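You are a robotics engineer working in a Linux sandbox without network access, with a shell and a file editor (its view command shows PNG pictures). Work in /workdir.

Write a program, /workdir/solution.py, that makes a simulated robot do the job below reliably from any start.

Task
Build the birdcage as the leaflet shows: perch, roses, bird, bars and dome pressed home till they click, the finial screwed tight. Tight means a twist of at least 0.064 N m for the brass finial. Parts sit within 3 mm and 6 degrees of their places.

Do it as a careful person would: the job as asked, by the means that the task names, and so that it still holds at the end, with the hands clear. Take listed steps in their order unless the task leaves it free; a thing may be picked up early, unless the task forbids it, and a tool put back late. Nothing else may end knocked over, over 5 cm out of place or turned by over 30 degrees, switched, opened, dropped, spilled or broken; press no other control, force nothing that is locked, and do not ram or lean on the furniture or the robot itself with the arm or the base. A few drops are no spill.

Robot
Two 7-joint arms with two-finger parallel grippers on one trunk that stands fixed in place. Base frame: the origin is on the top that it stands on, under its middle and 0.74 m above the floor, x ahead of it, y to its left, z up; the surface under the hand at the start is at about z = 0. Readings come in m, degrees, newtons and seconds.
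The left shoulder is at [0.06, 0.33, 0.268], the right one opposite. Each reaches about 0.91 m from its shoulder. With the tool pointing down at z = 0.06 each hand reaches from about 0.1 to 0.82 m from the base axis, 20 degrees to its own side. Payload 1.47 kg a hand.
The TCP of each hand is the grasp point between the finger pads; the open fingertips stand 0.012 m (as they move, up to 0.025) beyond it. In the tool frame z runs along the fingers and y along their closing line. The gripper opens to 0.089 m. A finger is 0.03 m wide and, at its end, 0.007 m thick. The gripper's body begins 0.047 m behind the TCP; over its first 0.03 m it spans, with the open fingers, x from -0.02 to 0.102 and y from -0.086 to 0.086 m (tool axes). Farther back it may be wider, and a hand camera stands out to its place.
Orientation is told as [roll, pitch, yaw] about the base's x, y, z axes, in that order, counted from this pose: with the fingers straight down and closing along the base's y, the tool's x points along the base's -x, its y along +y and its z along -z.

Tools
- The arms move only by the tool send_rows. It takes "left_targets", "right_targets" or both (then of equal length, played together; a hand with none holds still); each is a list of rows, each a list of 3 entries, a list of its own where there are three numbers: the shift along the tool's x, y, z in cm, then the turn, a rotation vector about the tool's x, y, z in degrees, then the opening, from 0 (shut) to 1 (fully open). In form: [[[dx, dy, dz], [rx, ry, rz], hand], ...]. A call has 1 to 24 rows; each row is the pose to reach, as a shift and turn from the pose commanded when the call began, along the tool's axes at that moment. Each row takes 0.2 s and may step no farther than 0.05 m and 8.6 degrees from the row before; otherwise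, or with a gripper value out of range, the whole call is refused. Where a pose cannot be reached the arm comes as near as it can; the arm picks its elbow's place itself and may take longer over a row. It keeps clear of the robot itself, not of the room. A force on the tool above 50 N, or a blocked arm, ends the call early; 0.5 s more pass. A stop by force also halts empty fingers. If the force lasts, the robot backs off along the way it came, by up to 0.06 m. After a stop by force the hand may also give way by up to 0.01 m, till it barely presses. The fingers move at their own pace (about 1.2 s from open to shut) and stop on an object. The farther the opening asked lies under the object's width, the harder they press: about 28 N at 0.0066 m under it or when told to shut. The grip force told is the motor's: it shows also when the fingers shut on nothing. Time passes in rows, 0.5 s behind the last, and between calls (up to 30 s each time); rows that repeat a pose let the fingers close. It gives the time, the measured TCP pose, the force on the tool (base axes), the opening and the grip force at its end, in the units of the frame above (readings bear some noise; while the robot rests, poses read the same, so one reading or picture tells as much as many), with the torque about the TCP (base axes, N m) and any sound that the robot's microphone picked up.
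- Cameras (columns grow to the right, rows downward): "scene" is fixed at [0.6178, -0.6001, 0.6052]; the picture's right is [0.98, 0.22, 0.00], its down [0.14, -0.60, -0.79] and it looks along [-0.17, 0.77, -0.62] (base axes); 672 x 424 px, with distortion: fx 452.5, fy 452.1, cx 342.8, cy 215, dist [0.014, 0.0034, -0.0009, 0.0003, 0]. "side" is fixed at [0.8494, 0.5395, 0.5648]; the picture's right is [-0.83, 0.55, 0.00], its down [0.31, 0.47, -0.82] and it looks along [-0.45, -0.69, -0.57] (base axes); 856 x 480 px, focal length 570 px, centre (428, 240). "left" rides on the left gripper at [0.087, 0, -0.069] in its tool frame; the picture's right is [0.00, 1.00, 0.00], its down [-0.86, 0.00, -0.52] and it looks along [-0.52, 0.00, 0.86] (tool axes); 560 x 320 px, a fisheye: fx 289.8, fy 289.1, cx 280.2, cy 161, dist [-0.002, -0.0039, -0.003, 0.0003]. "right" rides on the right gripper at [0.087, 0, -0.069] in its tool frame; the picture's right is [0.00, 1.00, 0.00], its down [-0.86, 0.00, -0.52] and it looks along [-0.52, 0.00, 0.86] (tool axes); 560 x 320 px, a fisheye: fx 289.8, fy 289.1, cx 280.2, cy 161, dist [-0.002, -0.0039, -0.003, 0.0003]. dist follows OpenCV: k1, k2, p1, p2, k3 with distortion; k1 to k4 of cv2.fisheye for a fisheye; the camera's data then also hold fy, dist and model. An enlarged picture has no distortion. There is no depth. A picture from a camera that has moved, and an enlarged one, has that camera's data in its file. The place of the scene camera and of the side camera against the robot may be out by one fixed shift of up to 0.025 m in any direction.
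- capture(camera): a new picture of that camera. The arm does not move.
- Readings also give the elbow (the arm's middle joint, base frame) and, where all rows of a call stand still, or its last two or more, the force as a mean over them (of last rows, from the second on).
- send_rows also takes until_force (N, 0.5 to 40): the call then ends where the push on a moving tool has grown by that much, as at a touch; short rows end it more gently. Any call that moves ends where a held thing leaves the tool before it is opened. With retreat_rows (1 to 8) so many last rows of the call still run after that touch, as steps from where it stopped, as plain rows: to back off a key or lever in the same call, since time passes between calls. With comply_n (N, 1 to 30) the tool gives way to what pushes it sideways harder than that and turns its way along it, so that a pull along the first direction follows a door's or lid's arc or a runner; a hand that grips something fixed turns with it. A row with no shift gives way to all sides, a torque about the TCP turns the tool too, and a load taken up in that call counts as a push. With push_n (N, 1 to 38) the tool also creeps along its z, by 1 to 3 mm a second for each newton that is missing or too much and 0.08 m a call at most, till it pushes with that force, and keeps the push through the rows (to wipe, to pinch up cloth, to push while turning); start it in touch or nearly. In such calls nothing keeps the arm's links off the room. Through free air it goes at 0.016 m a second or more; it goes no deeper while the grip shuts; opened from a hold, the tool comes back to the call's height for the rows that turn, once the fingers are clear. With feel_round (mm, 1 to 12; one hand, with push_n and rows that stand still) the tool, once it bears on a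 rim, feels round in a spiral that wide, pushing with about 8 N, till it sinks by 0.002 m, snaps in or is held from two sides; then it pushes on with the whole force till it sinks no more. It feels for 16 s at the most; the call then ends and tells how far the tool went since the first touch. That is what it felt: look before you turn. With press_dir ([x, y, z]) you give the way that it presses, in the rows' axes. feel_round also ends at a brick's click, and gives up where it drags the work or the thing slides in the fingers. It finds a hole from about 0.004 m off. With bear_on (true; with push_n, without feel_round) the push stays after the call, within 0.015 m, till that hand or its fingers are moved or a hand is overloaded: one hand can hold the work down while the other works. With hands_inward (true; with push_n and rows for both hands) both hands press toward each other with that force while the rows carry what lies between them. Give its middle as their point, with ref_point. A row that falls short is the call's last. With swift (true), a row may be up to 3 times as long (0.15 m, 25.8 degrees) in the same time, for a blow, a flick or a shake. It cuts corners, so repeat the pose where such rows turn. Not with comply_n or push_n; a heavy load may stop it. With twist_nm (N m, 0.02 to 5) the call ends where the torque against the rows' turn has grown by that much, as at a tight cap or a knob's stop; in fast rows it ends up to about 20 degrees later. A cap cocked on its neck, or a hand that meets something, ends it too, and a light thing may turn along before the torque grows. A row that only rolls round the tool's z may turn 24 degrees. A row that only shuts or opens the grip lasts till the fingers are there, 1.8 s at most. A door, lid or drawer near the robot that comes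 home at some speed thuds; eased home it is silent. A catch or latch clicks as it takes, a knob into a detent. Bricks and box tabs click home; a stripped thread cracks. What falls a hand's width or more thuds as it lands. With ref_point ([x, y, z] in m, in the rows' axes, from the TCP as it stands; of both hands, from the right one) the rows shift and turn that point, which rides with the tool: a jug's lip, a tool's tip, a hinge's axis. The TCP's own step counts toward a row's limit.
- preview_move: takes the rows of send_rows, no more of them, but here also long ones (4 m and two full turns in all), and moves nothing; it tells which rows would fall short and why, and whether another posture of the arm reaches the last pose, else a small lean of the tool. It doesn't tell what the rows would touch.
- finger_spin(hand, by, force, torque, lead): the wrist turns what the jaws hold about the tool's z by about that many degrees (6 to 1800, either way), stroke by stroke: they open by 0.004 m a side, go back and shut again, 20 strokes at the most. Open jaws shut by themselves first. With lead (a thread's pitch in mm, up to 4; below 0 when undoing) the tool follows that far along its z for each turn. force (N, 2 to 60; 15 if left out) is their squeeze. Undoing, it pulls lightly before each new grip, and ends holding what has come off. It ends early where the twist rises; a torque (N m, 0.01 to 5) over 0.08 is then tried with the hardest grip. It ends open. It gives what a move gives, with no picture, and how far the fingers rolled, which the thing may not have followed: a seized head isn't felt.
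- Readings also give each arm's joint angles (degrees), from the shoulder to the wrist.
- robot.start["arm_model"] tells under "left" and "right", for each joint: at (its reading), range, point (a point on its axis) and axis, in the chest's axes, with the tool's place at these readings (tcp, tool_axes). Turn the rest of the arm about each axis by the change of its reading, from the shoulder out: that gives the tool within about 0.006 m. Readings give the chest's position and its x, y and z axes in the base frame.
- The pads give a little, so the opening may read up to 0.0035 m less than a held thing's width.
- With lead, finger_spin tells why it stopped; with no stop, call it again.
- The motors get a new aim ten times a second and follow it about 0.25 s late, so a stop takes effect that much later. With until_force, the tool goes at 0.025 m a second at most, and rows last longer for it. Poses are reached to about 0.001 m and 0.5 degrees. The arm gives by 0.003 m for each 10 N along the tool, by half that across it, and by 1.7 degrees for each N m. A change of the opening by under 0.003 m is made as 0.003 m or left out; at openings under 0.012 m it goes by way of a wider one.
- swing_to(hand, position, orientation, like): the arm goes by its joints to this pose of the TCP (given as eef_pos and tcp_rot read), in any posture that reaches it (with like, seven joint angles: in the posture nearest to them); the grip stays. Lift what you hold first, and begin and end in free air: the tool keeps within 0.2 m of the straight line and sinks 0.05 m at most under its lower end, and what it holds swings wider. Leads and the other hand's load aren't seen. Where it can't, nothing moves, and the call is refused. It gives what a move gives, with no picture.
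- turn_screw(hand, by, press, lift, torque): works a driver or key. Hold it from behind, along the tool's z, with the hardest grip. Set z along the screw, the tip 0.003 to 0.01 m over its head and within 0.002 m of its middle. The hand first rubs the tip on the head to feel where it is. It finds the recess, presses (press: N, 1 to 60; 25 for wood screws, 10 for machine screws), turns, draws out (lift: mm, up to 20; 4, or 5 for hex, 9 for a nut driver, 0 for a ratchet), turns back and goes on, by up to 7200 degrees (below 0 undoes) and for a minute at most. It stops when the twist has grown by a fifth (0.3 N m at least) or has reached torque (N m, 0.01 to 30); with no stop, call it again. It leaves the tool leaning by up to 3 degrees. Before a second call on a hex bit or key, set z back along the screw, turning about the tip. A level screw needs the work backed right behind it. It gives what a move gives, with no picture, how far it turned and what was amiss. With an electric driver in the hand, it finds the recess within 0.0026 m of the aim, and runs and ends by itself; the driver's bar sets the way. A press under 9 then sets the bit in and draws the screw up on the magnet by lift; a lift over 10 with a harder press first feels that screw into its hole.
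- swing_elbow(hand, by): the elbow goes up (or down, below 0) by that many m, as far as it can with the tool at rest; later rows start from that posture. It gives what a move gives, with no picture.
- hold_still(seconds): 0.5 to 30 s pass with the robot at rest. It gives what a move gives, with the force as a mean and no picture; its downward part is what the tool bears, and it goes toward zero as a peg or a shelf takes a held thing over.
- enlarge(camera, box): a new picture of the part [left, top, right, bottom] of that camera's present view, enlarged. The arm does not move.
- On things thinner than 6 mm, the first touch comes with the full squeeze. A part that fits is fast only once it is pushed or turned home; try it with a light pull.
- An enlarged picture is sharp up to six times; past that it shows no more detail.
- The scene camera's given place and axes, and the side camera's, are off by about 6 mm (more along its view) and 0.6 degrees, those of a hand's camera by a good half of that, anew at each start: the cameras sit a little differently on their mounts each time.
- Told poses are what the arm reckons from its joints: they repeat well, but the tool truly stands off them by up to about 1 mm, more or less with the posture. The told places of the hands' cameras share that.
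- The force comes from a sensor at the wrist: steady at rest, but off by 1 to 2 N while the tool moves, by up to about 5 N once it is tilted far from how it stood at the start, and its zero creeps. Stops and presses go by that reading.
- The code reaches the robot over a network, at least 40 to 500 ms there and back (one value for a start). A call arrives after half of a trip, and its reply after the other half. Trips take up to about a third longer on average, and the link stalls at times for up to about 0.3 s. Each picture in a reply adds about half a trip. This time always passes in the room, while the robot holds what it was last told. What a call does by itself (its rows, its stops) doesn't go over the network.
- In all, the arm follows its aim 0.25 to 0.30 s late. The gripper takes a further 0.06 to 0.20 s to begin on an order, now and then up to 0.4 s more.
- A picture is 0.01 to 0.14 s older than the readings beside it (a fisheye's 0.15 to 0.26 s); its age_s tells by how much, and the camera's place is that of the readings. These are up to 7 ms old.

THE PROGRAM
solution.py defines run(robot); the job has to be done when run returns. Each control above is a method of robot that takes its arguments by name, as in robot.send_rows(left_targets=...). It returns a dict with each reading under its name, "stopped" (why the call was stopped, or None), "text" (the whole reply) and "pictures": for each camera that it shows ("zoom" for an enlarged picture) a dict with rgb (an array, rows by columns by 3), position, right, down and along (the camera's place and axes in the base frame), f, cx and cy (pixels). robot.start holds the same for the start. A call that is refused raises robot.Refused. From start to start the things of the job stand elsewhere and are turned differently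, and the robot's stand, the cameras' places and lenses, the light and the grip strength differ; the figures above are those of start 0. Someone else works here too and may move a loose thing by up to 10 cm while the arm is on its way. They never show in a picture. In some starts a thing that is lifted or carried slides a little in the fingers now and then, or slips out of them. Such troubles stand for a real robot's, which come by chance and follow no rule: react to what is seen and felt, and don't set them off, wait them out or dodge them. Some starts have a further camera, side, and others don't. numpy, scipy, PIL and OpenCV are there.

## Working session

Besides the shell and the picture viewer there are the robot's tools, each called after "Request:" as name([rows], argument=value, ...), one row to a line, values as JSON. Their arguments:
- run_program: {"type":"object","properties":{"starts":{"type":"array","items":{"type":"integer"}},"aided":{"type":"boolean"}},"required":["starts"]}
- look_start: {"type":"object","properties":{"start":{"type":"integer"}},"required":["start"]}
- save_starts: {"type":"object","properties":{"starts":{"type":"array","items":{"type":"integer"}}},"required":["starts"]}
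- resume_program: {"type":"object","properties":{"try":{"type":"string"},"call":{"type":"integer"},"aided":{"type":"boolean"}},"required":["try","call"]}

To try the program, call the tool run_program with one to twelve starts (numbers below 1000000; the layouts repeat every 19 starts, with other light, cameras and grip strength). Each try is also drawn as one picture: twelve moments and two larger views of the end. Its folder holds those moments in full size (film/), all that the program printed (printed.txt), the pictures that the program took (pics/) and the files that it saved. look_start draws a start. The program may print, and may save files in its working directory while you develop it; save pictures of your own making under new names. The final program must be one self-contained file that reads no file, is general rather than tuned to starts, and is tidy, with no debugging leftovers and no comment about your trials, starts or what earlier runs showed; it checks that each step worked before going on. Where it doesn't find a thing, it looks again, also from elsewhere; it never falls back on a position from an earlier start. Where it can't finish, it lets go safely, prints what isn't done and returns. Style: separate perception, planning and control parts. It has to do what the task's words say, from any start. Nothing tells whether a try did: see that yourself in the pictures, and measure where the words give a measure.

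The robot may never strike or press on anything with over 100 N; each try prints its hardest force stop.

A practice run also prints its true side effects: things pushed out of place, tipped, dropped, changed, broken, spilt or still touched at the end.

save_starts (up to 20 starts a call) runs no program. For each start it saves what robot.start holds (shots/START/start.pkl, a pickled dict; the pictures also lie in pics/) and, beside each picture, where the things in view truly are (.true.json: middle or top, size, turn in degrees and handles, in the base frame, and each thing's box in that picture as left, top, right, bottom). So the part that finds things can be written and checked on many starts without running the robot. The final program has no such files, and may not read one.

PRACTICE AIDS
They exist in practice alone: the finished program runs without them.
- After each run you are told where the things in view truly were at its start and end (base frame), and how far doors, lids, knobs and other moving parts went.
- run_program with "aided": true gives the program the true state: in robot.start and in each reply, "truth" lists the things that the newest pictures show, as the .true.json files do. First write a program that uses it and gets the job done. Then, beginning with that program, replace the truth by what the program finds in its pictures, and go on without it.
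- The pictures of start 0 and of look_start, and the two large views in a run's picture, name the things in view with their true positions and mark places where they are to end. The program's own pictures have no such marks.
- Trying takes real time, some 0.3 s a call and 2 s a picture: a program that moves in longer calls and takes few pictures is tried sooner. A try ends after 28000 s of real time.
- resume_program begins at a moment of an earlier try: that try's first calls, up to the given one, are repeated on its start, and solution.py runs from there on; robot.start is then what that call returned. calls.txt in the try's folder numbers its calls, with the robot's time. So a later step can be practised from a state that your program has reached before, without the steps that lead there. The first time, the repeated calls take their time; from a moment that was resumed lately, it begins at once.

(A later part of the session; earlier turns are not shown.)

```bash
cd /workdir && cat src/f_control.py src/g_job.py
```

```text
# ======================================================================================================
# Control: moving, feeling and looking with one hand
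# ======================================================================================================

NOMINAL_EYE = pose(axes((-0.517, 0, 0.856), Y), (0.087, 0, -0.068))


class Mishap(Exception):
    """A step didn't work out."""


class Link:
    """The robot, its latest readings and what it has heard."""

    def __init__(self, robot):
        self.robot, self.readings, self.clicks = robot, robot.start, 0

    def call(self, name, **arguments):
        try:
            reply = getattr(self.robot, name)(**arguments)
        except self.robot.Refused as refusal:
            raise Mishap(f'{name} was refused: {refusal}') from refusal
        if 'left_eef_pos' in reply:
            self.readings = reply
        self.clicks += any(line.startswith('heard') and ('snap' in line or 'click' in line)
                           for line in reply['text'].splitlines())
        return reply


class Hand:
    def __init__(self, link, name):
        self.link, self.name = link, name
        start = link.robot.start
        chest = pose(np.array(start['chest axes']).T, start['chest position'])
        self.arm = Arm(start['arm_model'][name], chest, 1 if name == 'left' else -1)
        self.aim = self.pose          # the pose last commanded, which the rows count from
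        self.asked = self.opening     # the opening last commanded
        self.eye = NOMINAL_EYE        # the camera's pose in the tool's frame
        self.calibrated = False
        self.lens = self.cast = None
        self.load = None              # the thing in the fingers, with its place told in the tool's frame
        self.held_by = None           # the grasp that holds it
        self.idle_force = np.zeros(3)

    def reading(self, name):
        return self.link.readings[f'{self.name}_{name}']

    @property
    def pose(self):
        turned = Rotation.from_euler('xyz', self.reading('tcp_rot'), degrees=True).as_matrix()
        return pose(turned @ FINGERS_DOWN, self.reading('eef_pos'))

    @property
    def joints(self):
        return np.radians(self.reading('joint angles'))

    @property
    def opening(self):
        return round(max(self.reading('grip_width'), 0), 3)

    @property
    def push(self):
        """The force on the tool beyond that in free air."""
        return self.reading('ft_force') - self.idle_force

    def holds(self):
        return self.reading('grip_width') > self.asked + 1.2 * MM

    def check_load(self):
        if self.load and not self.holds():
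            lost, self.load = self.load, None
            raise Mishap(f'the {lost.kind.name} slipped out of the fingers')

    def send(self, poses, **options):
        rows = []
        for target in poses:
            twist = twist_to(np.eye(4), inverse(self.aim) @ target)
            rows.append([(100 * twist[:3]).tolist(), np.degrees(twist[3:]).tolist(), min(float(self.asked / FULL_OPENING), 1)])
        return self.link.call('send_rows', **{f'{self.name}_targets': rows}, **options)

    def move(self, target, step=0.025, guard=None, rest=0):
        """Goes straight to a pose. With a guard force it stops at a touch, and tells whether it did."""
        twist = twist_to(self.aim, target)
        if np.abs(twist).max() < 1e-6 and not rest:
            return False
        count = int(max(np.linalg.norm(twist[:3]) / step, np.degrees(np.linalg.norm(twist[3:])) / 6)) + 1
        poses = [between(self.aim, target, (index + 1) / count) for index in range(count)] + [target] * rest
        for first in range(0, len(poses), 24):
            rows = poses[first:first + 24]
            stopped = self.send(rows, **({'until_force': guard} if guard else {}))['stopped']
            if stopped:
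                way = rows[-1][:3, 3] - self.aim[:3, 3]
                share = (self.pose[:3, 3] - self.aim[:3, 3]) @ way / (way @ way + 1e-12)
                self.aim = between(self.aim, rows[-1], share) if guard else self.pose
                self.check_load()
                if not guard:
                    raise Mishap(f'the {self.name} hand was stopped: {stopped}')
                return True
            self.aim = rows[-1]
        self.check_load()
        return False

    def shift(self, shift, **options):
        return self.move(shifted(self.aim, shift), **options)

    def swing(self, tool, joints):
        """Goes to a pose by the joints, and tells whether the robot took the order."""
        if np.abs(twist_to(self.aim, tool)).max() < 1e-6:
            return True
        angles = Rotation.from_matrix(tool[:3, :3] @ FINGERS_DOWN).as_euler('xyz', degrees=True)
        try:
            stopped = self.link.call('swing_to', hand=self.name, position=tool[:3, 3].tolist(),
                                     orientation=angles.tolist(), like=np.degrees(joints).tolist())['stopped']
        except Mishap as refusal:
            note('refused', refusal)
            return False
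        self.aim = self.pose if stopped else tool
        self.check_load()
        if stopped:
            raise Mishap(f'the {self.name} arm was stopped: {stopped}')
        return True

    def tare(self):
        self.idle_force = np.array(self.reading('ft_force'))

    def grip(self, opening):
        self.asked = float(np.clip(opening, 0, FULL_OPENING))
        self.send([self.aim])

    def grasp(self, kind, grasp, place):
        """Shuts the fingers on a thing that has this pose; lightly on a rose's paper petals."""
        opening = self.asked
        for asked in (28.5 * MM, 27 * MM, 25.5 * MM) if kind is rose and grasp.fits else (0,):
            if self.asked < opening:
                self.grip(opening)
            self.grip(asked)
            note('grasp', asked, self.reading('grip_width'), self.reading('gripper_force'), self.push)
            if self.reading('gripper_force') > 8:
                break
        if not self.holds() or abs(self.opening - grasp.width) > 3.5 * MM:
            self.grip(opening)
            raise Mishap(f'the fingers did not close on the {kind.name}')
        grip = inverse(self.pose) @ place
        held = carry(grip @ grasp.tool, fingertips(grasp.width) * Z)
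        self.load, self.held_by = Thing(kind, shifted(grip, -held[1] * Y)), grasp

    def let_go(self, slack=5 * MM):
        self.load = None
        self.grip(self.opening + 2 * slack)

    def press(self, most_force, lowest):
        """Pushes straight down, step by step, till a click, a force or a height. Tells whether it clicked."""
        line, clicks = self.pose, self.link.clicks
        inward = unit((self.arm.shoulder - line[:3, 3]) * (1, 1, 0))
        for _ in range(45):
            if self.link.clicks > clicks or self.push[2] > most_force or self.pose[2, 3] < lowest:
                break
            # Under load the arm yields away from its shoulder; each step makes up for that.
            step = 0.6 * twist_to(self.pose, line)
            step[:3] += 0.15 * MM * self.push + 0.5 * MM * inward * (self.push[2] > 2)
            step[2] = -MM
            self.move(twisted(self.aim, step, self.aim[:3, 3]), rest=1)
            note('press', self.push, twist_to(line, self.pose) * np.r_[[1000] * 3, [57.3] * 3])
        self.move(self.pose, step=2 * MM)
        return self.link.clicks > clicks

    def view(self, reply):
        data = next(iter(reply['pictures'].values()))
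        if self.cast is None:
            self.cast = board_hue(data['rgb'])
        picture = Picture(data, self.cast)
        view = View(picture, self.pose @ self.eye, np.zeros(picture.size[::-1], np.uint8))
        return view.behind(gripper_solids(self.opening)[:8], self.pose, 0.5 * MM)

    def look(self):
        """The whole picture of this hand's camera, taken once the arms are at rest."""
        self.link.call('hold_still', seconds=0.5)
        view = self.view(self.link.call('capture', camera=self.name))
        self.lens = view.picture
        return view

    def enlarge(self, centre, half):
        half = np.clip(half, self.lens.size[0] / 12, self.lens.size[1] / 2 - 1)
        centre = np.clip(centre, half, self.lens.size - half)
        return self.view(self.link.call('enlarge', camera=self.name, box=np.r_[centre - half, centre + half].tolist()))

    def look_at(self, point, size):
        """An enlarged picture of what lies round a point, taken once the arms are at rest."""
        self.link.call('hold_still', seconds=0.5)
        local = carry(inverse(self.pose @ self.eye), point)
        return self.enlarge(self.lens.project(local[None])[0], self.lens.focal[0] * size / 2 / np.linalg.norm(local))


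# ======================================================================================================
# The job
# ======================================================================================================

STEPS = [(kind, pose(turn(Z, 90 if kind is bird else 0), np.array(seat) * MM)) for kind, seats in (
    (perch, [ORIGIN]), (rose, ROSE_HOLES), (bird, [41 * Z]), (bar, BAR_HOLES), (ring, [100 * Z]), (dome, [109 * Z]),
    (finial, [171 * Z])) for seat in seats]
PECKS = [ORIGIN] * 2 + [radius * MM * heading(angle) for radius in (0.6, 1.3) for angle in (0, 180, 60, 240, 120, 300)]
ATTEMPTS = 6
TOUCH = 3.0               # N
HOVER = 25 * MM


class Builder:
    def __init__(self, robot):
        self.link = Link(robot)
        self.hands = [Hand(self.link, name) for name in ('left', 'right')]
        self.scene = Scene()
        self.plan = Planner(self.scene, self.hands)

    # Getting about

    def travel(self, hand, tool):
        if tool is None:
            raise Mishap(f'the {hand.name} hand has no room')
        for above, beyond, joints in itertools.islice(self.plan.routes(hand, tool), 4):
            note('route', hand.name, above[:3, 3], beyond[:3, 3], tool[:3, 3], np.degrees(joints).round())
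            hand.move(above)
            if hand.swing(beyond, joints):
                hand.move(tool)
                return
        raise Mishap(f'the {hand.name} hand has no way to its aim')

    def park(self, hand):
        side = hand.arm.side
        rest = fingers_down((0.42, self.scene.board[0][1, 3] + 0.42 * side, 0.3), 120 * side)
        if np.linalg.norm(hand.pose[:3, 3] - rest[:3, 3]) > 0.03:
            self.travel(hand, rest)

    def work_with(self, hand, tool):
        self.park(self.plan.other(hand))
        self.travel(hand, tool)

    # Looking

    def scan(self):
        """For each hand, wide and enlarged views of its half of the table from straight above."""
        views = {hand: [] for hand in self.hands}
        for hand, y in itertools.product(self.hands, (0.4, 0.22, 0.07)):
            self.work_with(hand, camera_aimed(hand, np.array([0.43, hand.arm.side * y, 0]), 0.37, -Z, hand.arm.side * Y))
            views[hand].append(hand.look())
            views[hand] += [hand.enlarge(hand.lens.size * (column, 0.45), hand.lens.size[0] / 6) for column in (0.37, 0.63)]
        return views

    def calibrate(self, hand):
        """Finds how a hand's camera sits on it, from three views of the plinth between which only the wrist rolls."""
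        centre, views = np.r_[self.scene.plinth.place[:2, 3], PLINTH_TOP], []
        self.work_with(hand, fingers_down(centre + 0.22 * Z, 40 * hand.arm.side))
        hand.shift(-0.078 * Z)
        for yaw in (40, 140, 240):
            self.travel(hand, fingers_down(centre + 0.142 * Z, yaw * hand.arm.side))
            views.append(hand.look_at(centre, 0.14))
        hand.shift(0.078 * Z)
        result = fit(PLINTH, pose(axes(Z, self.scene.plinth.place[:3, 0]), centre), views,
                     spread((5, 5, 0.05), (0.2, 0.2, 3)), 12 * MM, camera_leeway=spread(4, 0.5))
        note('calibrate', hand.name, result.score, result.place[:3, 3], twist_to(np.eye(4), result.camera_error) / spread(1, 1),
             views=views, shape=PLINTH, place=result.place, error=result.camera_error)
        if result.score < 0.7:
            raise Mishap('the plinth is not where it was seen')
        hand.eye, hand.calibrated = hand.eye @ result.camera_error, True
        self.scene.plinth.place = result.place
        return result.camera_error

    def survey(self):
        views = self.scan()
        everything = sum(views.values(), [])
        self.scene.read_fixtures(everything)
        if not self.scene.read_plinth(everything):
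            raise Mishap('the plinth is not to be seen')
        for hand in reversed(self.hands):
            if not hand.calibrated:
                error = self.calibrate(hand)
                for view in views[hand]:
                    view.camera = view.camera @ error
        self.scene.read_fixtures(everything)
        placed = [thing.kind for thing in self.scene.built + [hand.load for hand in self.hands if hand.load]]
        self.scene.read_things(everything, {kind: kind.count - placed.count(kind) for kind, _ in STEPS})
        self.scene.known = True
        note('survey', scene=self.scene, views=everything)

    def inspect(self, hand, thing, views):
        """Adds the hand's view of a loose thing to the views, and sets the thing's place by them."""
        views.append(hand.look_at(thing.middle, 2 * thing.kind.shape.radius + 0.035))
        self.scene.known = self.scene.refit(thing, views) if len(views) > 1 else self.scene.find_again(thing, views[0])
        note('inspect', thing.kind.name, self.scene.known, thing.score, thing.middle, thing.place[:3, 2],
             views=views, shape=thing.kind.shape, place=thing.place)
        if not self.scene.known:
            raise Mishap(f'the {thing.kind.name} is not where it was seen')

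    def gauge(self, hand):
        """Measures how the load sits in the fingers, from three sides with the other hand's camera."""
        load, watcher, views = hand.load, self.plan.other(hand), []
        if load.kind in (ring, dome):
            views = [hand.look_at(carry(hand.pose, load.middle), 0.15).relative_to(hand.pose)]
            result = fit(load.kind.shape, load.place, views, spread(3, 4), 6 * MM)
        else:
            point, shown, watching = self.plan.gauging(hand)
            self.work_with(hand, shown[0])
            self.travel(watcher, watching)
            for tool in shown:
                self.travel(hand, tool)
                view = watcher.look_at(carry(hand.pose, load.middle), 2 * load.kind.shape.radius + 0.02)
                views.append(view.behind(gripper_solids(hand.opening), hand.pose).relative_to(hand.pose))
            result = fit_held(load, views)
        note('gauge', load.kind.name, result.score, twist_to(load.place, result.place) / spread(1, 1),
             twist_to(np.eye(4), result.camera_error) / spread(1, 1),
             views=views, shape=load.kind.shape, place=result.place, error=result.camera_error)
        if result.score < 0.4:
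            raise Mishap(f'the {load.kind.name} is not to be made out in the fingers')
        load.place = result.place

    def sight(self, hand, tool, seat):
        """Looks at the cage from two sides above a pose of the tool, and tells that pose anew by what it sees."""
        before, views, load = self.scene.plinth.place, [], hand.load
        for post in self.plan.sighting(hand, shifted(tool, (load.kind.peg + HOVER) * Z)):
            self.work_with(hand, post)
            view = hand.look_at(self.scene.plinth.place[:3, 3], 0.15)
            views.append(view.behind(load.kind.shape.solids, hand.pose @ load.place))
        self.scene.known = self.scene.refit_cage(views, seat)
        note('sight', self.scene.plinth.score, twist_to(before, self.scene.plinth.place) / spread(1, 1),
             views=views, shape=PLINTH, place=self.scene.plinth.place)
        if not self.scene.known:
            raise Mishap('the plinth is not where it was seen')
        return self.scene.plinth.place @ inverse(before) @ tool

    # Taking parts

    def reach(self, hand, tool):
        """Comes in along the fingers, stopping at a touch."""
        hand.move(backed(tool, (tool[:3, 3] - hand.aim[:3, 3]) @ tool[:3, 2]))
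        if hand.move(backed(tool, 6 * MM), step=4 * MM, guard=5) or hand.move(tool, step=1.5 * MM, guard=4):
            short = (tool[:3, 3] - hand.pose[:3, 3]) @ tool[:3, 2]
            note('reach touched', short / MM, hand.push)
            if short > 2.5 * MM:
                raise Mishap(f'the {hand.name} hand met something on its way in')
            hand.move(backed(tool, short + MM))

    def pick_up(self, kind, goal):
        sequel = self.plan.sequel(kind, goal)
        thing, pick = self.plan.choosing(kind, sequel)
        if pick is None:
            self.scene.known = False
            raise Mishap(f'no {kind.name} is to be seen that a hand can take')
        hand, views = pick.hand, []
        hand.grip(max(pick.opening, 0.05))
        self.work_with(hand, self.plan.viewpoint(hand, thing, unlike=pick.tool))
        self.inspect(hand, thing, views)
        for _ in range(3):
            pick, planned = self.plan.picking(thing, sequel)[1], thing.place
            if pick is None:
                break
            hand = pick.hand
            note('pick', hand.name, GRASPS[kind].index(pick.grasp), pick.grasp.fits, pick.tool[:3, 3], pick.tool[:3, 2], pick.opening)
            hand.grip(pick.opening)
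            self.work_with(hand, backed(pick.tool, STAND_OFF))
            self.inspect(hand, thing, views)
            tool = thing.place @ inverse(planned) @ pick.tool
            if self.plan.still_good(pick, tool, thing):
                self.reach(hand, tool)
                hand.grasp(kind, pick.grasp, thing.place)
                self.scene.loose.remove(thing)
                hand.move(backed(hand.aim, STAND_OFF), step=0.01)
                return hand
        raise Mishap(f'there is no room to take the {kind.name}')

    def hand_over(self, giver, tool, pick):
        taker, kind = pick.hand, giver.load.kind
        taker.grip(pick.opening)
        self.work_with(giver, tool)
        self.travel(taker, backed(pick.tool, STAND_OFF))
        planned, views = giver.pose @ giver.load.place, []
        for hand, other in ((giver, taker), (taker, giver)):
            view = hand.look_at(carry(planned, kind.shape.middle), 2 * kind.shape.radius + 0.025)
            views.append(view.behind(gripper_solids(other.opening), other.pose))
        result = fit(kind.shape, planned, views, spread(3, 8), 8 * MM)
        note('handover', result.score, twist_to(planned, result.place) / spread(1, 1), views=views, shape=kind.shape,
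             place=result.place)
        if result.score < 0.3:
            raise Mishap(f'the {kind.name} is not to be made out in the fingers')
        self.reach(taker, result.place @ inverse(planned) @ pick.tool)
        taker.grasp(kind, pick.grasp, result.place)
        giver.let_go()
        giver.move(backed(giver.aim, STAND_OFF + 0.02), step=0.01)
        return taker

    def set_down(self, hand, place):
        thing, tool = Thing(hand.load.kind, place), place @ inverse(hand.load.place)
        self.work_with(hand, shifted(tool, 0.03 * Z))
        hand.move(shifted(tool, -3 * MM * Z), step=1.5 * MM, guard=TOUCH)
        hand.let_go(4 * MM)
        self.scene.loose.append(thing)
        hand.move(backed(hand.aim, STAND_OFF), step=0.01)

    def take(self, kind, goal):
        """Tells the hand that ends up holding a part of this kind in a way in which it can be fitted."""
        for _ in range(4):
            hand = next((hand for hand in self.hands if hand.load), None) or self.pick_up(kind, goal)
            if not hand.held_by.fits:
                _, meeting = self.plan.handover(hand, kind, hand.load.place, hand.opening)
                hand = self.hand_over(hand, *meeting) if meeting else hand
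            if hand.held_by.fits:
                return hand
            _, place = self.plan.setting_down(hand, kind, hand.load.place, hand.opening)
            if place is None:
                break
            self.set_down(hand, place)
        raise Mishap(f'the {kind.name} cannot be turned upright')

    # Fitting parts

    def enter(self, hand, tool):
        """Lowers the load half way into its seat, trying the spots round about if it lands on the rim."""
        peg = hand.load.kind.peg
        foot = carry(hand.load.place, -peg * Z)
        for peck in PECKS:
            hand.move(shifted(tool, peck + (peg + 3 * MM) * Z), step=8 * MM, rest=1)
            hand.tare()
            hand.move(shifted(tool, peck + (peg - 6.5 * MM) * Z), step=MM, guard=7)
            depth = peg + tool[2, 3] - hand.pose[2, 3]
            note('peck', peck / MM, depth / MM, hand.push, (carry(hand.pose, foot) - carry(tool, foot)) / MM)
            if depth > 4.5 * MM:
                return
            hand.shift(4 * MM * Z)
        hand.shift(HOVER * Z)
        raise Mishap(f'the {hand.load.kind.name} did not find its seat')

    def fit_part(self, kind, seat):
        hand = self.take(kind, self.scene.plinth.place @ seat)
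        self.gauge(hand)
        _, tool = self.plan.seating(hand, kind, hand.load.place, self.scene.plinth.place @ seat, hand.opening + 6 * MM)
        if tool is None:
            raise Mishap(f'there is no room to fit the {kind.name}')
        tool = self.sight(hand, tool, seat)
        self.enter(hand, tool)
        clicked = hand.press(8 if kind in (ring, finial) else 25, tool[2, 3] - 2 * MM)
        note('pressed', clicked, (hand.pose[:3, 3] - tool[:3, 3]) / MM)
        hand.let_go(3 * MM)
        hand.move(backed(hand.aim, STAND_OFF), step=0.01)
        self.scene.built.append(Thing(kind, seat))

    def recover(self):
        for hand in self.hands:
            if self.plan.gap_at(hand, hand.pose, self.plan.room_for(hand)) < 0.02:
                hand.move(backed(hand.pose, STAND_OFF), step=0.01)

    def build(self):
        for kind, seat in STEPS[len(self.scene.built):]:
            for attempt in range(ATTEMPTS):
                try:
                    note('step', len(self.scene.built), kind.name, attempt, builder=self)
                    if not self.scene.known:
                        self.survey()
                        note('step', len(self.scene.built), kind.name, 'surveyed', builder=self)
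                    self.fit_part(kind, seat)
                    break
                except Mishap as mishap:
                    print(f'Fitting the {kind.name}: {mishap}.')
                    self.recover()
            else:
                return


def run(robot):
    Builder(robot).build()
```

```bash
cd /workdir && cat build.py dev/wrap.py dev/off.py dev/ed.py L; ls dev runs
```

```text
"""build.py final | dev [stop=N] [resume=path] [exp=file]"""
import sys,glob,ast,base64
src=''.join(open(f).read() for f in sorted(glob.glob('/workdir/src/*.py')))
opt=dict(a.split('=') for a in sys.argv[2:])
if sys.argv[1]=='final':
    drop=set()
    for n in ast.walk(ast.parse(src)):
        if isinstance(n,ast.Expr) and isinstance(n.value,ast.Call) and getattr(n.value.func,'id','')=='note': drop|=set(range(n.lineno,n.end_lineno+1))
    src=''.join(l for i,l in enumerate(src.splitlines(True),1) if i not in drop)
else:
    res=base64.b64encode(open(opt['resume'],'rb').read()).decode() if 'resume' in opt else None
    src+=f"\n\nSTOP_AT={opt.get('stop',99)}\nRESUME={res!r}\n"+open('/workdir/dev/wrap.py').read()
    if 'exp' in opt: src+='\n'+open(opt['exp']).read()
compile(src,'solution.py','exec')
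open('/workdir/solution.py','w').write(src)
print(len(src.splitlines()),'lines')


# ---------------------------------------------------------------- development wrapper
import base64, pickle, time, traceback, os
np.set_printoptions(precision=4, suppress=True, linewidth=200)
KINDS = {k.name: k for k in (plinth, ring, dome, bird, rose, finial, perch, bar, stand)}
_D = dict(calls=0, t=0.0, log=None, n=0, rec=[], truth={}, pics=0)


class _Stop(Exception):
    pass


def _thing(t): return t and (t.kind.name, t.place, t.score)
def _unthing(t): return t and Thing(KINDS[t[0]], t[1], t[2])


def to_state(b):
    s = b.scene
    sc = {k: v for k, v in vars(s).items() if k not in ('loose', 'plinth', 'built')}
    hands = []
    for h in b.hands:
        d = {k: v for k, v in vars(h).items() if k not in ('link', 'arm', 'lens', 'load', 'held_by')}
        lens = h.lens and {k: getattr(h.lens, k) for k in ('size', 'focal', 'centre', 'fisheye')}
        hands.append((d, lens, _thing(h.load), h.load and vars(h.held_by)))
    return dict(scene=sc, loose=[_thing(t) for t in s.loose], plinth=_thing(s.plinth), built=[_thing(t) for t in s.built],
                hands=hands, start={k: v for k, v in _D['start'].items() if k not in ('pictures', 'truth')},
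                readings={k: v for k, v in b.link.readings.items() if k not in ('pictures', 'truth')}, call=_D['calls'])


def from_state(b, st):
    s = b.scene
    vars(s).update(st['scene'])
    s.loose, s.plinth, s.built = [_unthing(t) for t in st['loose']], _unthing(st['plinth']), [_unthing(t) for t in st['built']]
    for h, (d, lens, load, held) in zip(b.hands, st['hands']):
        vars(h).update(d)
        if lens:
            h.lens = Picture.__new__(Picture); vars(h.lens).update(lens)
        h.load, h.held_by = _unthing(load), held and Grasp(**held)
    b.link.readings = st['readings']


def _overlay(view, items, error=None):
    v = view if error is None else replace(view, camera=view.camera @ error)
    im = (255 * (v.picture.rgb[:, :, ::-1] / 255.) ** 0.7).astype(np.uint8).copy()
    im[v.hidden > 0] = im[v.hidden > 0] // 2 + np.uint8([60, 0, 0])
    for sh, pl in items:
        if v.picture.contains(v.project(carry(pl, sh.cloud))).any():
            for u in joined(outline(sh, pl, v))[1][::2]:
                cv2.circle(im, tuple(np.round(u * 16).astype(int)), 8, (0, 255, 0), -1, cv2.LINE_AA, 4)
    return im


def _packed(v):
    p = v.picture
    return dict(index=p.index, camera=v.camera, hidden=np.packbits(v.hidden > 0), shape=v.hidden.shape, cast=p.cast, data=p.data)


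_picture_init = Picture.__init__


def _picture(self, data, cast):
    _picture_init(self, data, cast)
    self.rgb, self.index, self.cast = data['rgb'], data.get('index'), cast
    self.data = {k: v for k, v in data.items() if k != 'rgb'}


Picture.__init__ = _picture


def note(*a, views=None, shape=None, place=None, error=None, scene=None, builder=None, **extra):
    if _D['log'] is None:
        return
    tag = ''
    if views is not None:
        _D['n'] += 1
        tag = f" [{_D['n']:03d}]"
        items = [(t.kind.shape, t.place) for t in scene.things()] if scene else [(shape, place)]
        ims = [_overlay(v, items, error) for v in (views[::3] if scene else views[-4:])]
        top = max(im.shape[0] for im in ims)
        ims = [cv2.copyMakeBorder(im, 0, top - im.shape[0], 0, 0, cv2.BORDER_CONSTANT) for im in ims]
        cv2.imwrite(f"n{_D['n']:03d}_{a[0]}.jpg", np.vstack([np.hstack(ims[:3]), np.hstack(ims[3:])]) if len(ims) == 6 else np.hstack(ims))
        pickle.dump(dict(views=[_packed(v) for v in views], place=place, error=error, text=a, truth=dict(_D['truth']),
                         state=to_state(_D['builder'])), open(f"n{_D['n']:03d}.pkl", 'wb'))
    text = ' '.join(f'{x:.4g}' if isinstance(x, float) else str(np.round(x, 2) if isinstance(x, np.ndarray) and np.abs(x).max() > 1.01 else x) for x in a)
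    print(f"{_D['calls']:4d} {_D['t']:6.1f} {time.process_time():5.0f} {text}{tag}", file=_D['log'], flush=True)
    if scene:
        for t in scene.things():
            print('       ', t.kind.name, f'{t.score:.2f}', (t.middle / MM).round(1), t.place[:3, 2].round(2), file=_D['log'], flush=True)
    if builder:
        pickle.dump(to_state(builder), open(f"state_{_D['calls']:04d}.pkl", 'wb'))
        if len(builder.scene.built) >= STOP_AT and builder.scene.known:
            raise _Stop


class _Robot:
    def __init__(self, robot, start):
        self._robot, self.start, self.Refused = robot, start, robot.Refused

    def __getattr__(self, name):
        def call(**k):
            _D['calls'] += 1
            r = getattr(self._robot, name)(**k)
            _D['t'] = r.get('time_s', _D['t'])
            for p in r.get('pictures', {}).values():
                _D['pics'] += 1
                p['index'] = _D['pics']
                cv2.imwrite(f"p{_D['pics']:03d}.png", p['rgb'][:, :, ::-1])
            if r.get('truth'):
                _D['truth'] = {i: t for i, t in enumerate(r['truth'])}
            heard = [l for l in r['text'].splitlines() if l.startswith('heard')]
            if heard or r.get('stopped') or name == 'finger_spin':
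                note('   ', name, r.get('stopped'), heard, r['text'] if name == 'finger_spin' else '')
            return r
        return call


_print = print


def print(*a, **k):
    _print(*a, **k)
    if 'file' not in k:
        note('PRINT', *a)


def run(robot):
    _D['log'] = open('log.txt', 'w')
    state = RESUME and pickle.loads(base64.b64decode(RESUME))
    _D['start'] = state['start'] if state else robot.start
    _D['calls'] = state['call'] if state else 0
    b = _D['builder'] = Builder(_Robot(robot, _D['start']))
    if state:
        from_state(b, state)
    try:
        if 'experiment' in globals():
            experiment(b)
        else:
            b.build()
    except _Stop:
        pass
    except Exception:
        print(traceback.format_exc()[-1500:])
    print('built', len(b.scene.built), 'time', round(_D['t']), 'cpu', round(time.process_time()))
"""offline: rebuild a Builder from a state or note dump"""
exec(open("/workdir/dev/lib.py").read())
STOP_AT=99; RESUME=None; _p=print
exec(open('/workdir/dev/wrap.py').read()); print=_p
class Fake:
    Refused=Exception
    def __init__(s,start): s.start=start
def builder(st):
    if isinstance(st,str): st=pickle.load(open(st if st[0]=='/' else '/workdir/runs/'+st,'rb'))
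    st=st.get('state',st); b=Builder(Fake(st['start'])); from_state(b,st); return b
def load(run,n):
    d=pickle.load(open(f'/workdir/runs/{run}/n{n:03d}.pkl','rb')); vs=[]
    for v in d['views']:
        rgb=cv2.imread(f"/workdir/runs/{run}/p{v['index']:03d}.png")[:,:,::-1].copy()
        vs.append(View(Picture(dict(v['data'],rgb=rgb),v['cast']),v['camera'],np.unpackbits(v['hidden'])[:v['shape'][0]*v['shape'][1]].reshape(v['shape'])))
    d['views']=vs; d['b']=builder(d['state']); return d
import glob
def sub(key, old, new, count=1):
    path=glob.glob(f'/workdir/src/{key}_*.py')[0] if len(key)==1 else key
    s=open(path).read()
    assert old in s, (path, old)
    open(path,'w').write(s.replace(old,new,count))
def cut(key, start, end, new):
    """replace from start (inclusive) to end (exclusive; None = end of file)"""
    path=glob.glob(f'/workdir/src/{key}_*.py')[0] if len(key)==1 else key
    s=open(path).read()
    i=s.index(start); j=s.index(end,i+1) if end else len(s)
    open(path,'w').write(s[:i]+new+s[j:])
#!/bin/bash
# L run [from-call] [to-call] : log without routes and survey lists
awk -v a=${2:-0} -v b=${3:-99999} '$1+0>=a && $1+0<=b && $0 !~ /^        / && $4!="route"' /workdir/runs/$1/log.txt | tr -s ' ' | cut -c1-${W:-170}
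dev:
collect.py
collect2.py
e1.py
ed.py
eyes.pkl
lib.py
off.py
refine.py
t1.py
t10.py
t11.py
t12.py
t13.py
t2.py
t3.py
t4.py
t5.py
t6.py
t7.py
t8.py
t9.py
wrap.py

runs:
002_start0
003_start4
004_start13
005_start13
006_start18
007_start12
007_start18
007_start7
008_start10
009_start18
010_start18
011_start1
011_start11
011_start13
011_start16
011_start25
011_start3
011_start5
011_start9
012_start0
012_start18
012_start4
013_start18
014_start18
015_start18
016_start18
017_start18
018_start18
018_start4
```

View /workdir/start0/pics/000_scene.png

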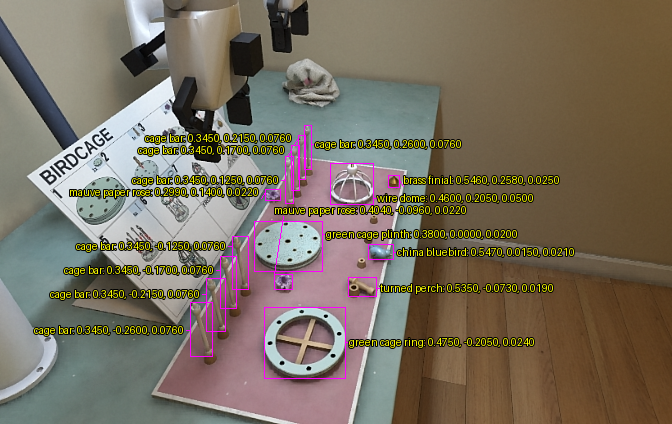

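```bash
cd /workdir && python3 build.py dev resume=runs/018_start18/state_0104.pkl && ./L 018_start18 0 110 | tail -40
```

```text
1882 lines
 0 0.0 0 step 0 perch 0
 43 55.8 6 calibrate right 0.9919 [ 0.3802 -0.0002 0.028 ] [-4.19 0.97 -1.24 -0.26 0.53 0.16] [001]
 55 79.3 7 calibrate left 0.9839 [ 0.3793 -0.0002 0.028 ] [-0.93 2.02 0.52 -0.18 -0.02 -0.08] [002]
 55 79.3 21 survey [003]
 55 79.3 21 step 0 perch surveyed
 60 106.5 22 inspect perch True 0.7095 [ 0.5252 -0.0856 0.0415] [-0.0048 -0.0095 0.9999] [004]
 60 106.5 22 pick right 1 True [ 0.5251 -0.0859 0.074 ] [ 0.0048 0.0095 -0.9999] 0.026
 64 114.5 22 inspect perch True 0.6758 [ 0.5254 -0.0854 0.0408] [-0.0026 -0.0056 1. ] [005]
 68 122.6 22 grasp 0 0.0127 27.3 [ 0. -0.4 -0.3]
 79 143.9 24 gauge perch 0.6893 [-0.31 0.13 -0.34 -0.14 -0.09 1.68] [ 0.0141 -0.0038 0.0441 0.0001 0.0001 0. ] [006]
 86 157.4 24 sight 0.9893 [ 0.9035 0.0689 0.0592 -0.1557 0.0114 -0.1849] [007]
 88 162.7 24 peck [0. 0. 0.] 6.029 [-0.4 0. -0.3] [-0.08 0.19 3.97]
 89 164.0 24 press [-0.7 0.4 -0.5] [ 0.1 -0.1 -1.2 0. 0. 0. ]
 90 165.2 24 press [-0.5 0. -0.4] [ 0.1 -0.1 -2.1 0. 0. 0. ]
 91 166.6 24 press [-0.6 -0.2 -0.3] [ 0.1 -0.2 -3.3 0. 0. 0. ]
 92 167.9 24 press [ 0.5 -0.9 0.5] [-0.3 0.7 -3.8 -0.04 -0.13 0. ]
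 93 169.2 24 press [-0.4 1.3 2.1] [-0.4 0.1 -3.9 0.13 -0.04 0.1 ]
 94 170.4 24 press [-1. 0.1 4.9] [-0.2 0. -4. 0.09 0.05 -0. ]
 95 171.7 24 press [-0.8 0. 6.3] [-0.1 -0.1 -4. 0.18 -0.13 0. ]
 96 173.0 24 press [0.1 1.1 7.3] [-0.1 -0.3 -4.1 0.32 -0.17 0. ]
 97 174.3 24 press [-0.4 0.2 8.9] [ 0.1 -0.1 -4.1 -0.13 0.04 -0. ]
 98 175.6 24 press [-0.4 -1.1 11.1] [ 0.1 0. -4.2 -0.22 -0. -0.1 ]
 99 176.9 24 press [-0.8 -0.1 12.3] [ 0.1 -0.2 -4.2 0.05 -0.09 0. ]
 100 178.2 24 press [ 0.2 -0.5 13.8] [-0.2 -0.2 -4.3 0.09 -0.18 -0.1 ]
 101 179.4 24 send_rows None ['heard: snap'] 
 101 179.4 24 press [-0.1 0.4 13.8] [-0.3 -0.3 -5.3 0.09 -0.18 0. ]
 102 181.4 24 pressed True [-0.46 -0.7 -1.33]
 104 184.6 24 step 1 rose 0
 109 195.5 26 inspect rose True 0.6796 [0.5598 0.1416 0.022 ] [-0.0006 -0.0005 1. ] [008]
 109 195.5 26 pick left 1 True [0.5598 0.1416 0.0466] [ 0.0006 0.0005 -1. ] 0.0437
```

Request:
resume_program(try="018_start18", call=104)

```text
start 18: the program ran to its end; ended at 630 s after 266 calls; force stops 0; side effects: none; picture: runs/019_start18/film.png
truly, at the start (base frame, m): green cage ring middle [0.475, -0.205, 0.024], turned 90.0 degrees; turned perch middle [0.525, -0.085, 0.041], turned 90.0 degrees; china bluebird middle [0.484, -0.092, 0.021], turned 80.0 degrees; mauve paper rose middle [0.555, -0.017, 0.022], turned -115.0 degrees; mauve paper rose middle [0.56, 0.142, 0.022], turned -123.0 degrees; cage bar middle [0.345, -0.125, 0.076], turned 90.0 degrees; cage bar middle [0.345, -0.17, 0.076], turned 90.0 degrees; cage bar middle [0.345, -0.215, 0.076], turned 90.0 degrees; cage bar middle [0.345, -0.26, 0.076], turned 90.0 degrees; cage bar middle [0.345, 0.125, 0.076], turned 90.0 degrees; cage bar middle [0.345,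 0.17, 0.076], turned 90.0 degrees; cage bar middle [0.345, 0.215, 0.076], turned 90.0 degrees; cage bar middle [0.345, 0.26, 0.076], turned 90.0 degrees; wire dome middle [0.424, 0.169, 0.05], turned -88.0 degrees; brass finial middle [0.532, 0.259, 0.025], turned -168.0 degrees; green cage plinth middle [0.38, 0.0, 0.02], turned 90.0 degrees
truly, at the end (base frame, m): green cage ring middle [0.475, -0.205, 0.024], turned 90.0 degrees; turned perch middle [0.379, 0.0, 0.043], turned 5.0 degrees; china bluebird middle [0.484, -0.092, 0.021], turned 80.0 degrees; mauve paper rose middle [0.4, -0.021, 0.03], turned -136.0 degrees; mauve paper rose middle [0.555, 0.137, 0.021], turned -123.0 degrees; cage bar middle [0.345, -0.125, 0.076], turned 90.0 degrees; cage bar middle [0.345, -0.17, 0.076], turned 90.0 degrees; cage bar middle [0.345, -0.215, 0.076], turned 90.0 degrees; cage bar middle [0.345, -0.26, 0.076], turned 90.0 degrees; cage bar middle [0.345, 0.125, 0.076], turned 90.0 degrees; cage bar middle [0.345, 0.17, 0.076], turned 90.0 degrees; cage bar middle [0.345, 0.215, 0.076], turned 90.0 degrees; cage bar middle [0.345, 0.26, 0.076], turned 90.0 degrees; wire dome middle [0.424, 0.169, 0.05], turned -88.0 degrees; brass finial middle [0.532, 0.259, 0.025], turned -168.0 degrees; pink project board middle [0.43, 0.0, 0.014], turned 90.0 degrees
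Fitting the rose: the fingers did not close on the rose.
Fitting the rose: the rose is not where it was seen.
Fitting the rose: the rose is not where it was seen.
Fitting the rose: the rose is not where it was seen.
Fitting the rose: the rose is not where it was seen.
Fitting the rose: no rose is to be seen that a hand can take.
Fitting the rose: the rose is not where it was seen.
built 2 time 629 cpu 81
```

```bash
cd /workdir && ./L 019_start18 | head -90; ls runs/019_start18 | head -60
```

```text
 104 0.0 0 step 1 rose 0
 109 194.6 1 inspect rose True 0.4228 [0.5602 0.1421 0.022 ] [-0.0005 -0.0014 1. ] [001]
 109 194.6 1 pick left 0 True [0.5602 0.1421 0.0466] [ 0.0005 0.0014 -1. ] 0.0437
 113 201.2 2 inspect rose True 0.4228 [0.5596 0.1418 0.022 ] [-0.0014 -0.002 1. ] [002]
 117 209.2 2 grasp 0.0285 0.0293 0.1 [-0.1 0.3 0.2]
 119 212.3 2 grasp 0.027 0.0271 0 [-0.1 0.1 0. ]
 121 215.3 2 grasp 0.0255 0.0252 0.1 [-0.2 0.2 0.1]
 122 216.8 2 PRINT Fitting the rose: the fingers did not close on the rose.
 123 218.7 2 step 1 rose 1
 128 227.2 3 inspect rose True 0.5629 [ 0.5556 -0.0166 0.0223] [ 0.0002 -0.0006 1. ] [003]
 128 227.2 3 pick right 0 True [ 0.5556 -0.0166 0.0468] [-0.0002 0.0006 -1. ] 0.0437
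 132 235.7 3 inspect rose True 0.5629 [ 0.5553 -0.0169 0.0225] [0.0006 0.0003 1. ] [004]
 136 244.4 3 grasp 0.0285 0.0295 3.8 [-0.3 0.3 -0.1]
 138 247.4 3 grasp 0.027 0.0295 6.8 [-0.3 0.3 -0.2]
 140 251.1 3 grasp 0.0255 0.0295 13.2 [-0.3 0.3 -0.4]
 151 273.0 4 gauge rose 0.9372513 [-2.54 0.98 2.44 -6.59 -1.84 0.09] [ 0.0045 -0. 0.0264 -0. 0. 0. ] [005]
 159 288.2 5 sight 0.98676753 [-0.2023 -0.5918 0.1492 -0.0184 -0.0796 0.0652] [006]
 161 293.6 5 peck [0. 0. 0.] 6.553 [ 0.1 0.2 -0.4] [-0.59 0.38 2.46]
 162 294.9 5 press [-0.6 0.2 -0.1] [ 0.7 -0.6 -0.8 0. 0. 0. ]
 163 296.1 5 press [ 0.4 -0.2 0.6] [ 0. 0.2 -1.6 0. 0. 0. ]
 164 297.5 5 press [ 0.3 -0.5 2.3] [ 0. 0.2 -1.7 0. 0. 0. ]
 165 298.8 5 press [0.5 0. 3.9] [-0.1 0.1 -1.8 0.07 -0.07 0. ]
 166 300.1 5 send_rows None ['heard: snap'] 
 166 300.1 5 press [ 0.2 -0.6 4.2] [ 0. -0.2 -3. 0.14 -0.14 0.01]
 167 301.3 5 pressed True [-0.6146 -0.071 -0.4531]
 169 304.5 5 step 2 rose 0
 174 314.5 6 inspect rose True 0.5353 [0.5528 0.1375 0.0206] [ 0.0824 -0.5688 0.8183] [007]
 174 314.5 6 pick left 6 True [0.5571 0.1316 0.0461] [-0.0824 0.5688 -0.8183] 0.0437
 178 324.4 6 inspect rose False 0.5353 [0.5528 0.1375 0.0206] [ 0.0824 -0.5688 0.8183] [008]
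 178 324.4 6 PRINT Fitting the rose: the rose is not where it was seen.
 178 324.4 6 step 2 rose 1
 209 358.0 21 survey [009]
 209 358.0 21 step 2 rose surveyed
 213 379.2 22 inspect rose True 0.4134 [0.5547 0.1364 0.022 ] [ 0.0001 -0.0002 1. ] [010]
 213 379.2 23 pick left 2 True [0.5587 0.1364 0.0466] [-0.0001 0.0002 -1. ] 0.0437
 218 389.1 23 inspect rose False 0.4134 [0.5547 0.1364 0.022 ] [ 0.0001 -0.0002 1. ] [011]
 218 389.1 23 PRINT Fitting the rose: the rose is not where it was seen.
 218 389.1 23 step 2 rose 2
 249 421.1 37 survey [012]
 249 421.1 37 step 2 rose surveyed
 254 444.4 39 inspect rose True 0.5707 [0.5525 0.1349 0.0222] [-0.0005 0.0002 1. ] [013]
 254 444.4 39 pick left 2 True [0.5563 0.1359 0.0467] [ 0.0005 -0.0002 -1. ] 0.0437
 258 452.7 39 inspect rose False 0.5707 [0.5525 0.1349 0.0222] [-0.0005 0.0002 1. ] [014]
 258 452.7 39 PRINT Fitting the rose: the rose is not where it was seen.
 258 452.7 39 step 2 rose 3
 289 486.5 52 survey [015]
 289 486.5 52 step 2 rose surveyed
 294 509.4 53 inspect rose True 0.5404 [0.5507 0.1341 0.027 ] [ 0.0002 -0.0001 1. ] [016]
 294 509.4 54 pick left 2 True [0.5545 0.1352 0.0515] [-0.0002 0.0001 -1. ] 0.0437
 298 517.8 54 inspect rose False 0.5404 [0.5507 0.1341 0.027 ] [ 0.0002 -0.0001 1. ] [017]
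 298 517.8 54 PRINT Fitting the rose: the rose is not where it was seen.
 298 517.8 54 step 2 rose 4
 329 552.0 66 survey [018]
 329 552.0 66 step 2 rose surveyed
 329 552.0 66 PRINT Fitting the rose: no rose is to be seen that a hand can take.
 329 552.0 66 step 2 rose 5
 361 599.4 80 survey [019]
 361 599.4 80 step 2 rose surveyed
 366 621.5 81 inspect rose True 0.5325 [0.5526 0.1352 0.0222] [-0.0003 -0.0013 1. ] [020]
 366 621.5 81 pick left 2 True [0.5566 0.1352 0.0468] [ 0.0003 0.0013 -1. ] 0.0437
 370 629.4 81 inspect rose False 0.5325 [0.5526 0.1352 0.0222] [-0.0003 -0.0013 1. ] [021]
 370 629.4 81 PRINT Fitting the rose: the rose is not where it was seen.
 370 629.4 81 PRINT built 2 time 629 cpu 81
calls.txt
film
film.png
log.txt
n001.pkl
n001_inspect.jpg
n002.pkl
n002_inspect.jpg
n003.pkl
n003_inspect.jpg
n004.pkl
n004_inspect.jpg
n005.pkl
n005_gauge.jpg
n006.pkl
n006_sight.jpg
n007.pkl
n007_inspect.jpg
n008.pkl
n008_inspect.jpg
n009.pkl
n009_survey.jpg
n010.pkl
n010_inspect.jpg
n011.pkl
n011_inspect.jpg
n012.pkl
n012_survey.jpg
n013.pkl
n013_inspect.jpg
n014.pkl
n014_inspect.jpg
n015.pkl
n015_survey.jpg
n016.pkl
n016_inspect.jpg
n017.pkl
n017_inspect.jpg
n018.pkl
n018_survey.jpg
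n019.pkl
n019_survey.jpg
n020.pkl
n020_inspect.jpg
n021.pkl
n021_inspect.jpg
p001.png
p002.png
p003.png
p004.png
p005.png
p006.png
p007.png
p008.png
p009.png
p010.png
p011.png
p012.png
p013.png
p014.png
```

```bash
cd /workdir && R=runs/019_start18 && python3 grid.py v/a.png 2 1400 $R/n002_inspect.jpg $R/n004_inspect.jpg $R/n008_inspect.jpg $R/n011_inspect.jpg; cat grid.py
```

```text
import cv2,numpy as np,sys
def grid(files,out,cols=2,w=None,label=True):
    ims=[cv2.imread(f) if isinstance(f,str) else f for f in files]
    w=w or ims[0].shape[1]
    h=max(int(round(i.shape[0]*w/i.shape[1])) for i in ims)
    o=[]
    for f,i in zip(files,ims):
        i=cv2.resize(i,(w,int(round(i.shape[0]*w/i.shape[1]))),interpolation=cv2.INTER_AREA if w<i.shape[1] else cv2.INTER_CUBIC)
        c=np.zeros((h,w,3),np.uint8); c[:i.shape[0]]=i
        if label and isinstance(f,str): cv2.putText(c,f.split('/')[-1][:-4],(3,14),0,0.45,(0,255,255),1)
        o.append(c)
    while len(o)%cols: o.append(np.zeros_like(o[0]))
    cv2.imwrite(out,np.vstack([np.hstack(o[i:i+cols]) for i in range(0,len(o),cols)]))
if __name__=='__main__':
    grid(sys.argv[4:],sys.argv[1],int(sys.argv[2]),int(sys.argv[3]))
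```

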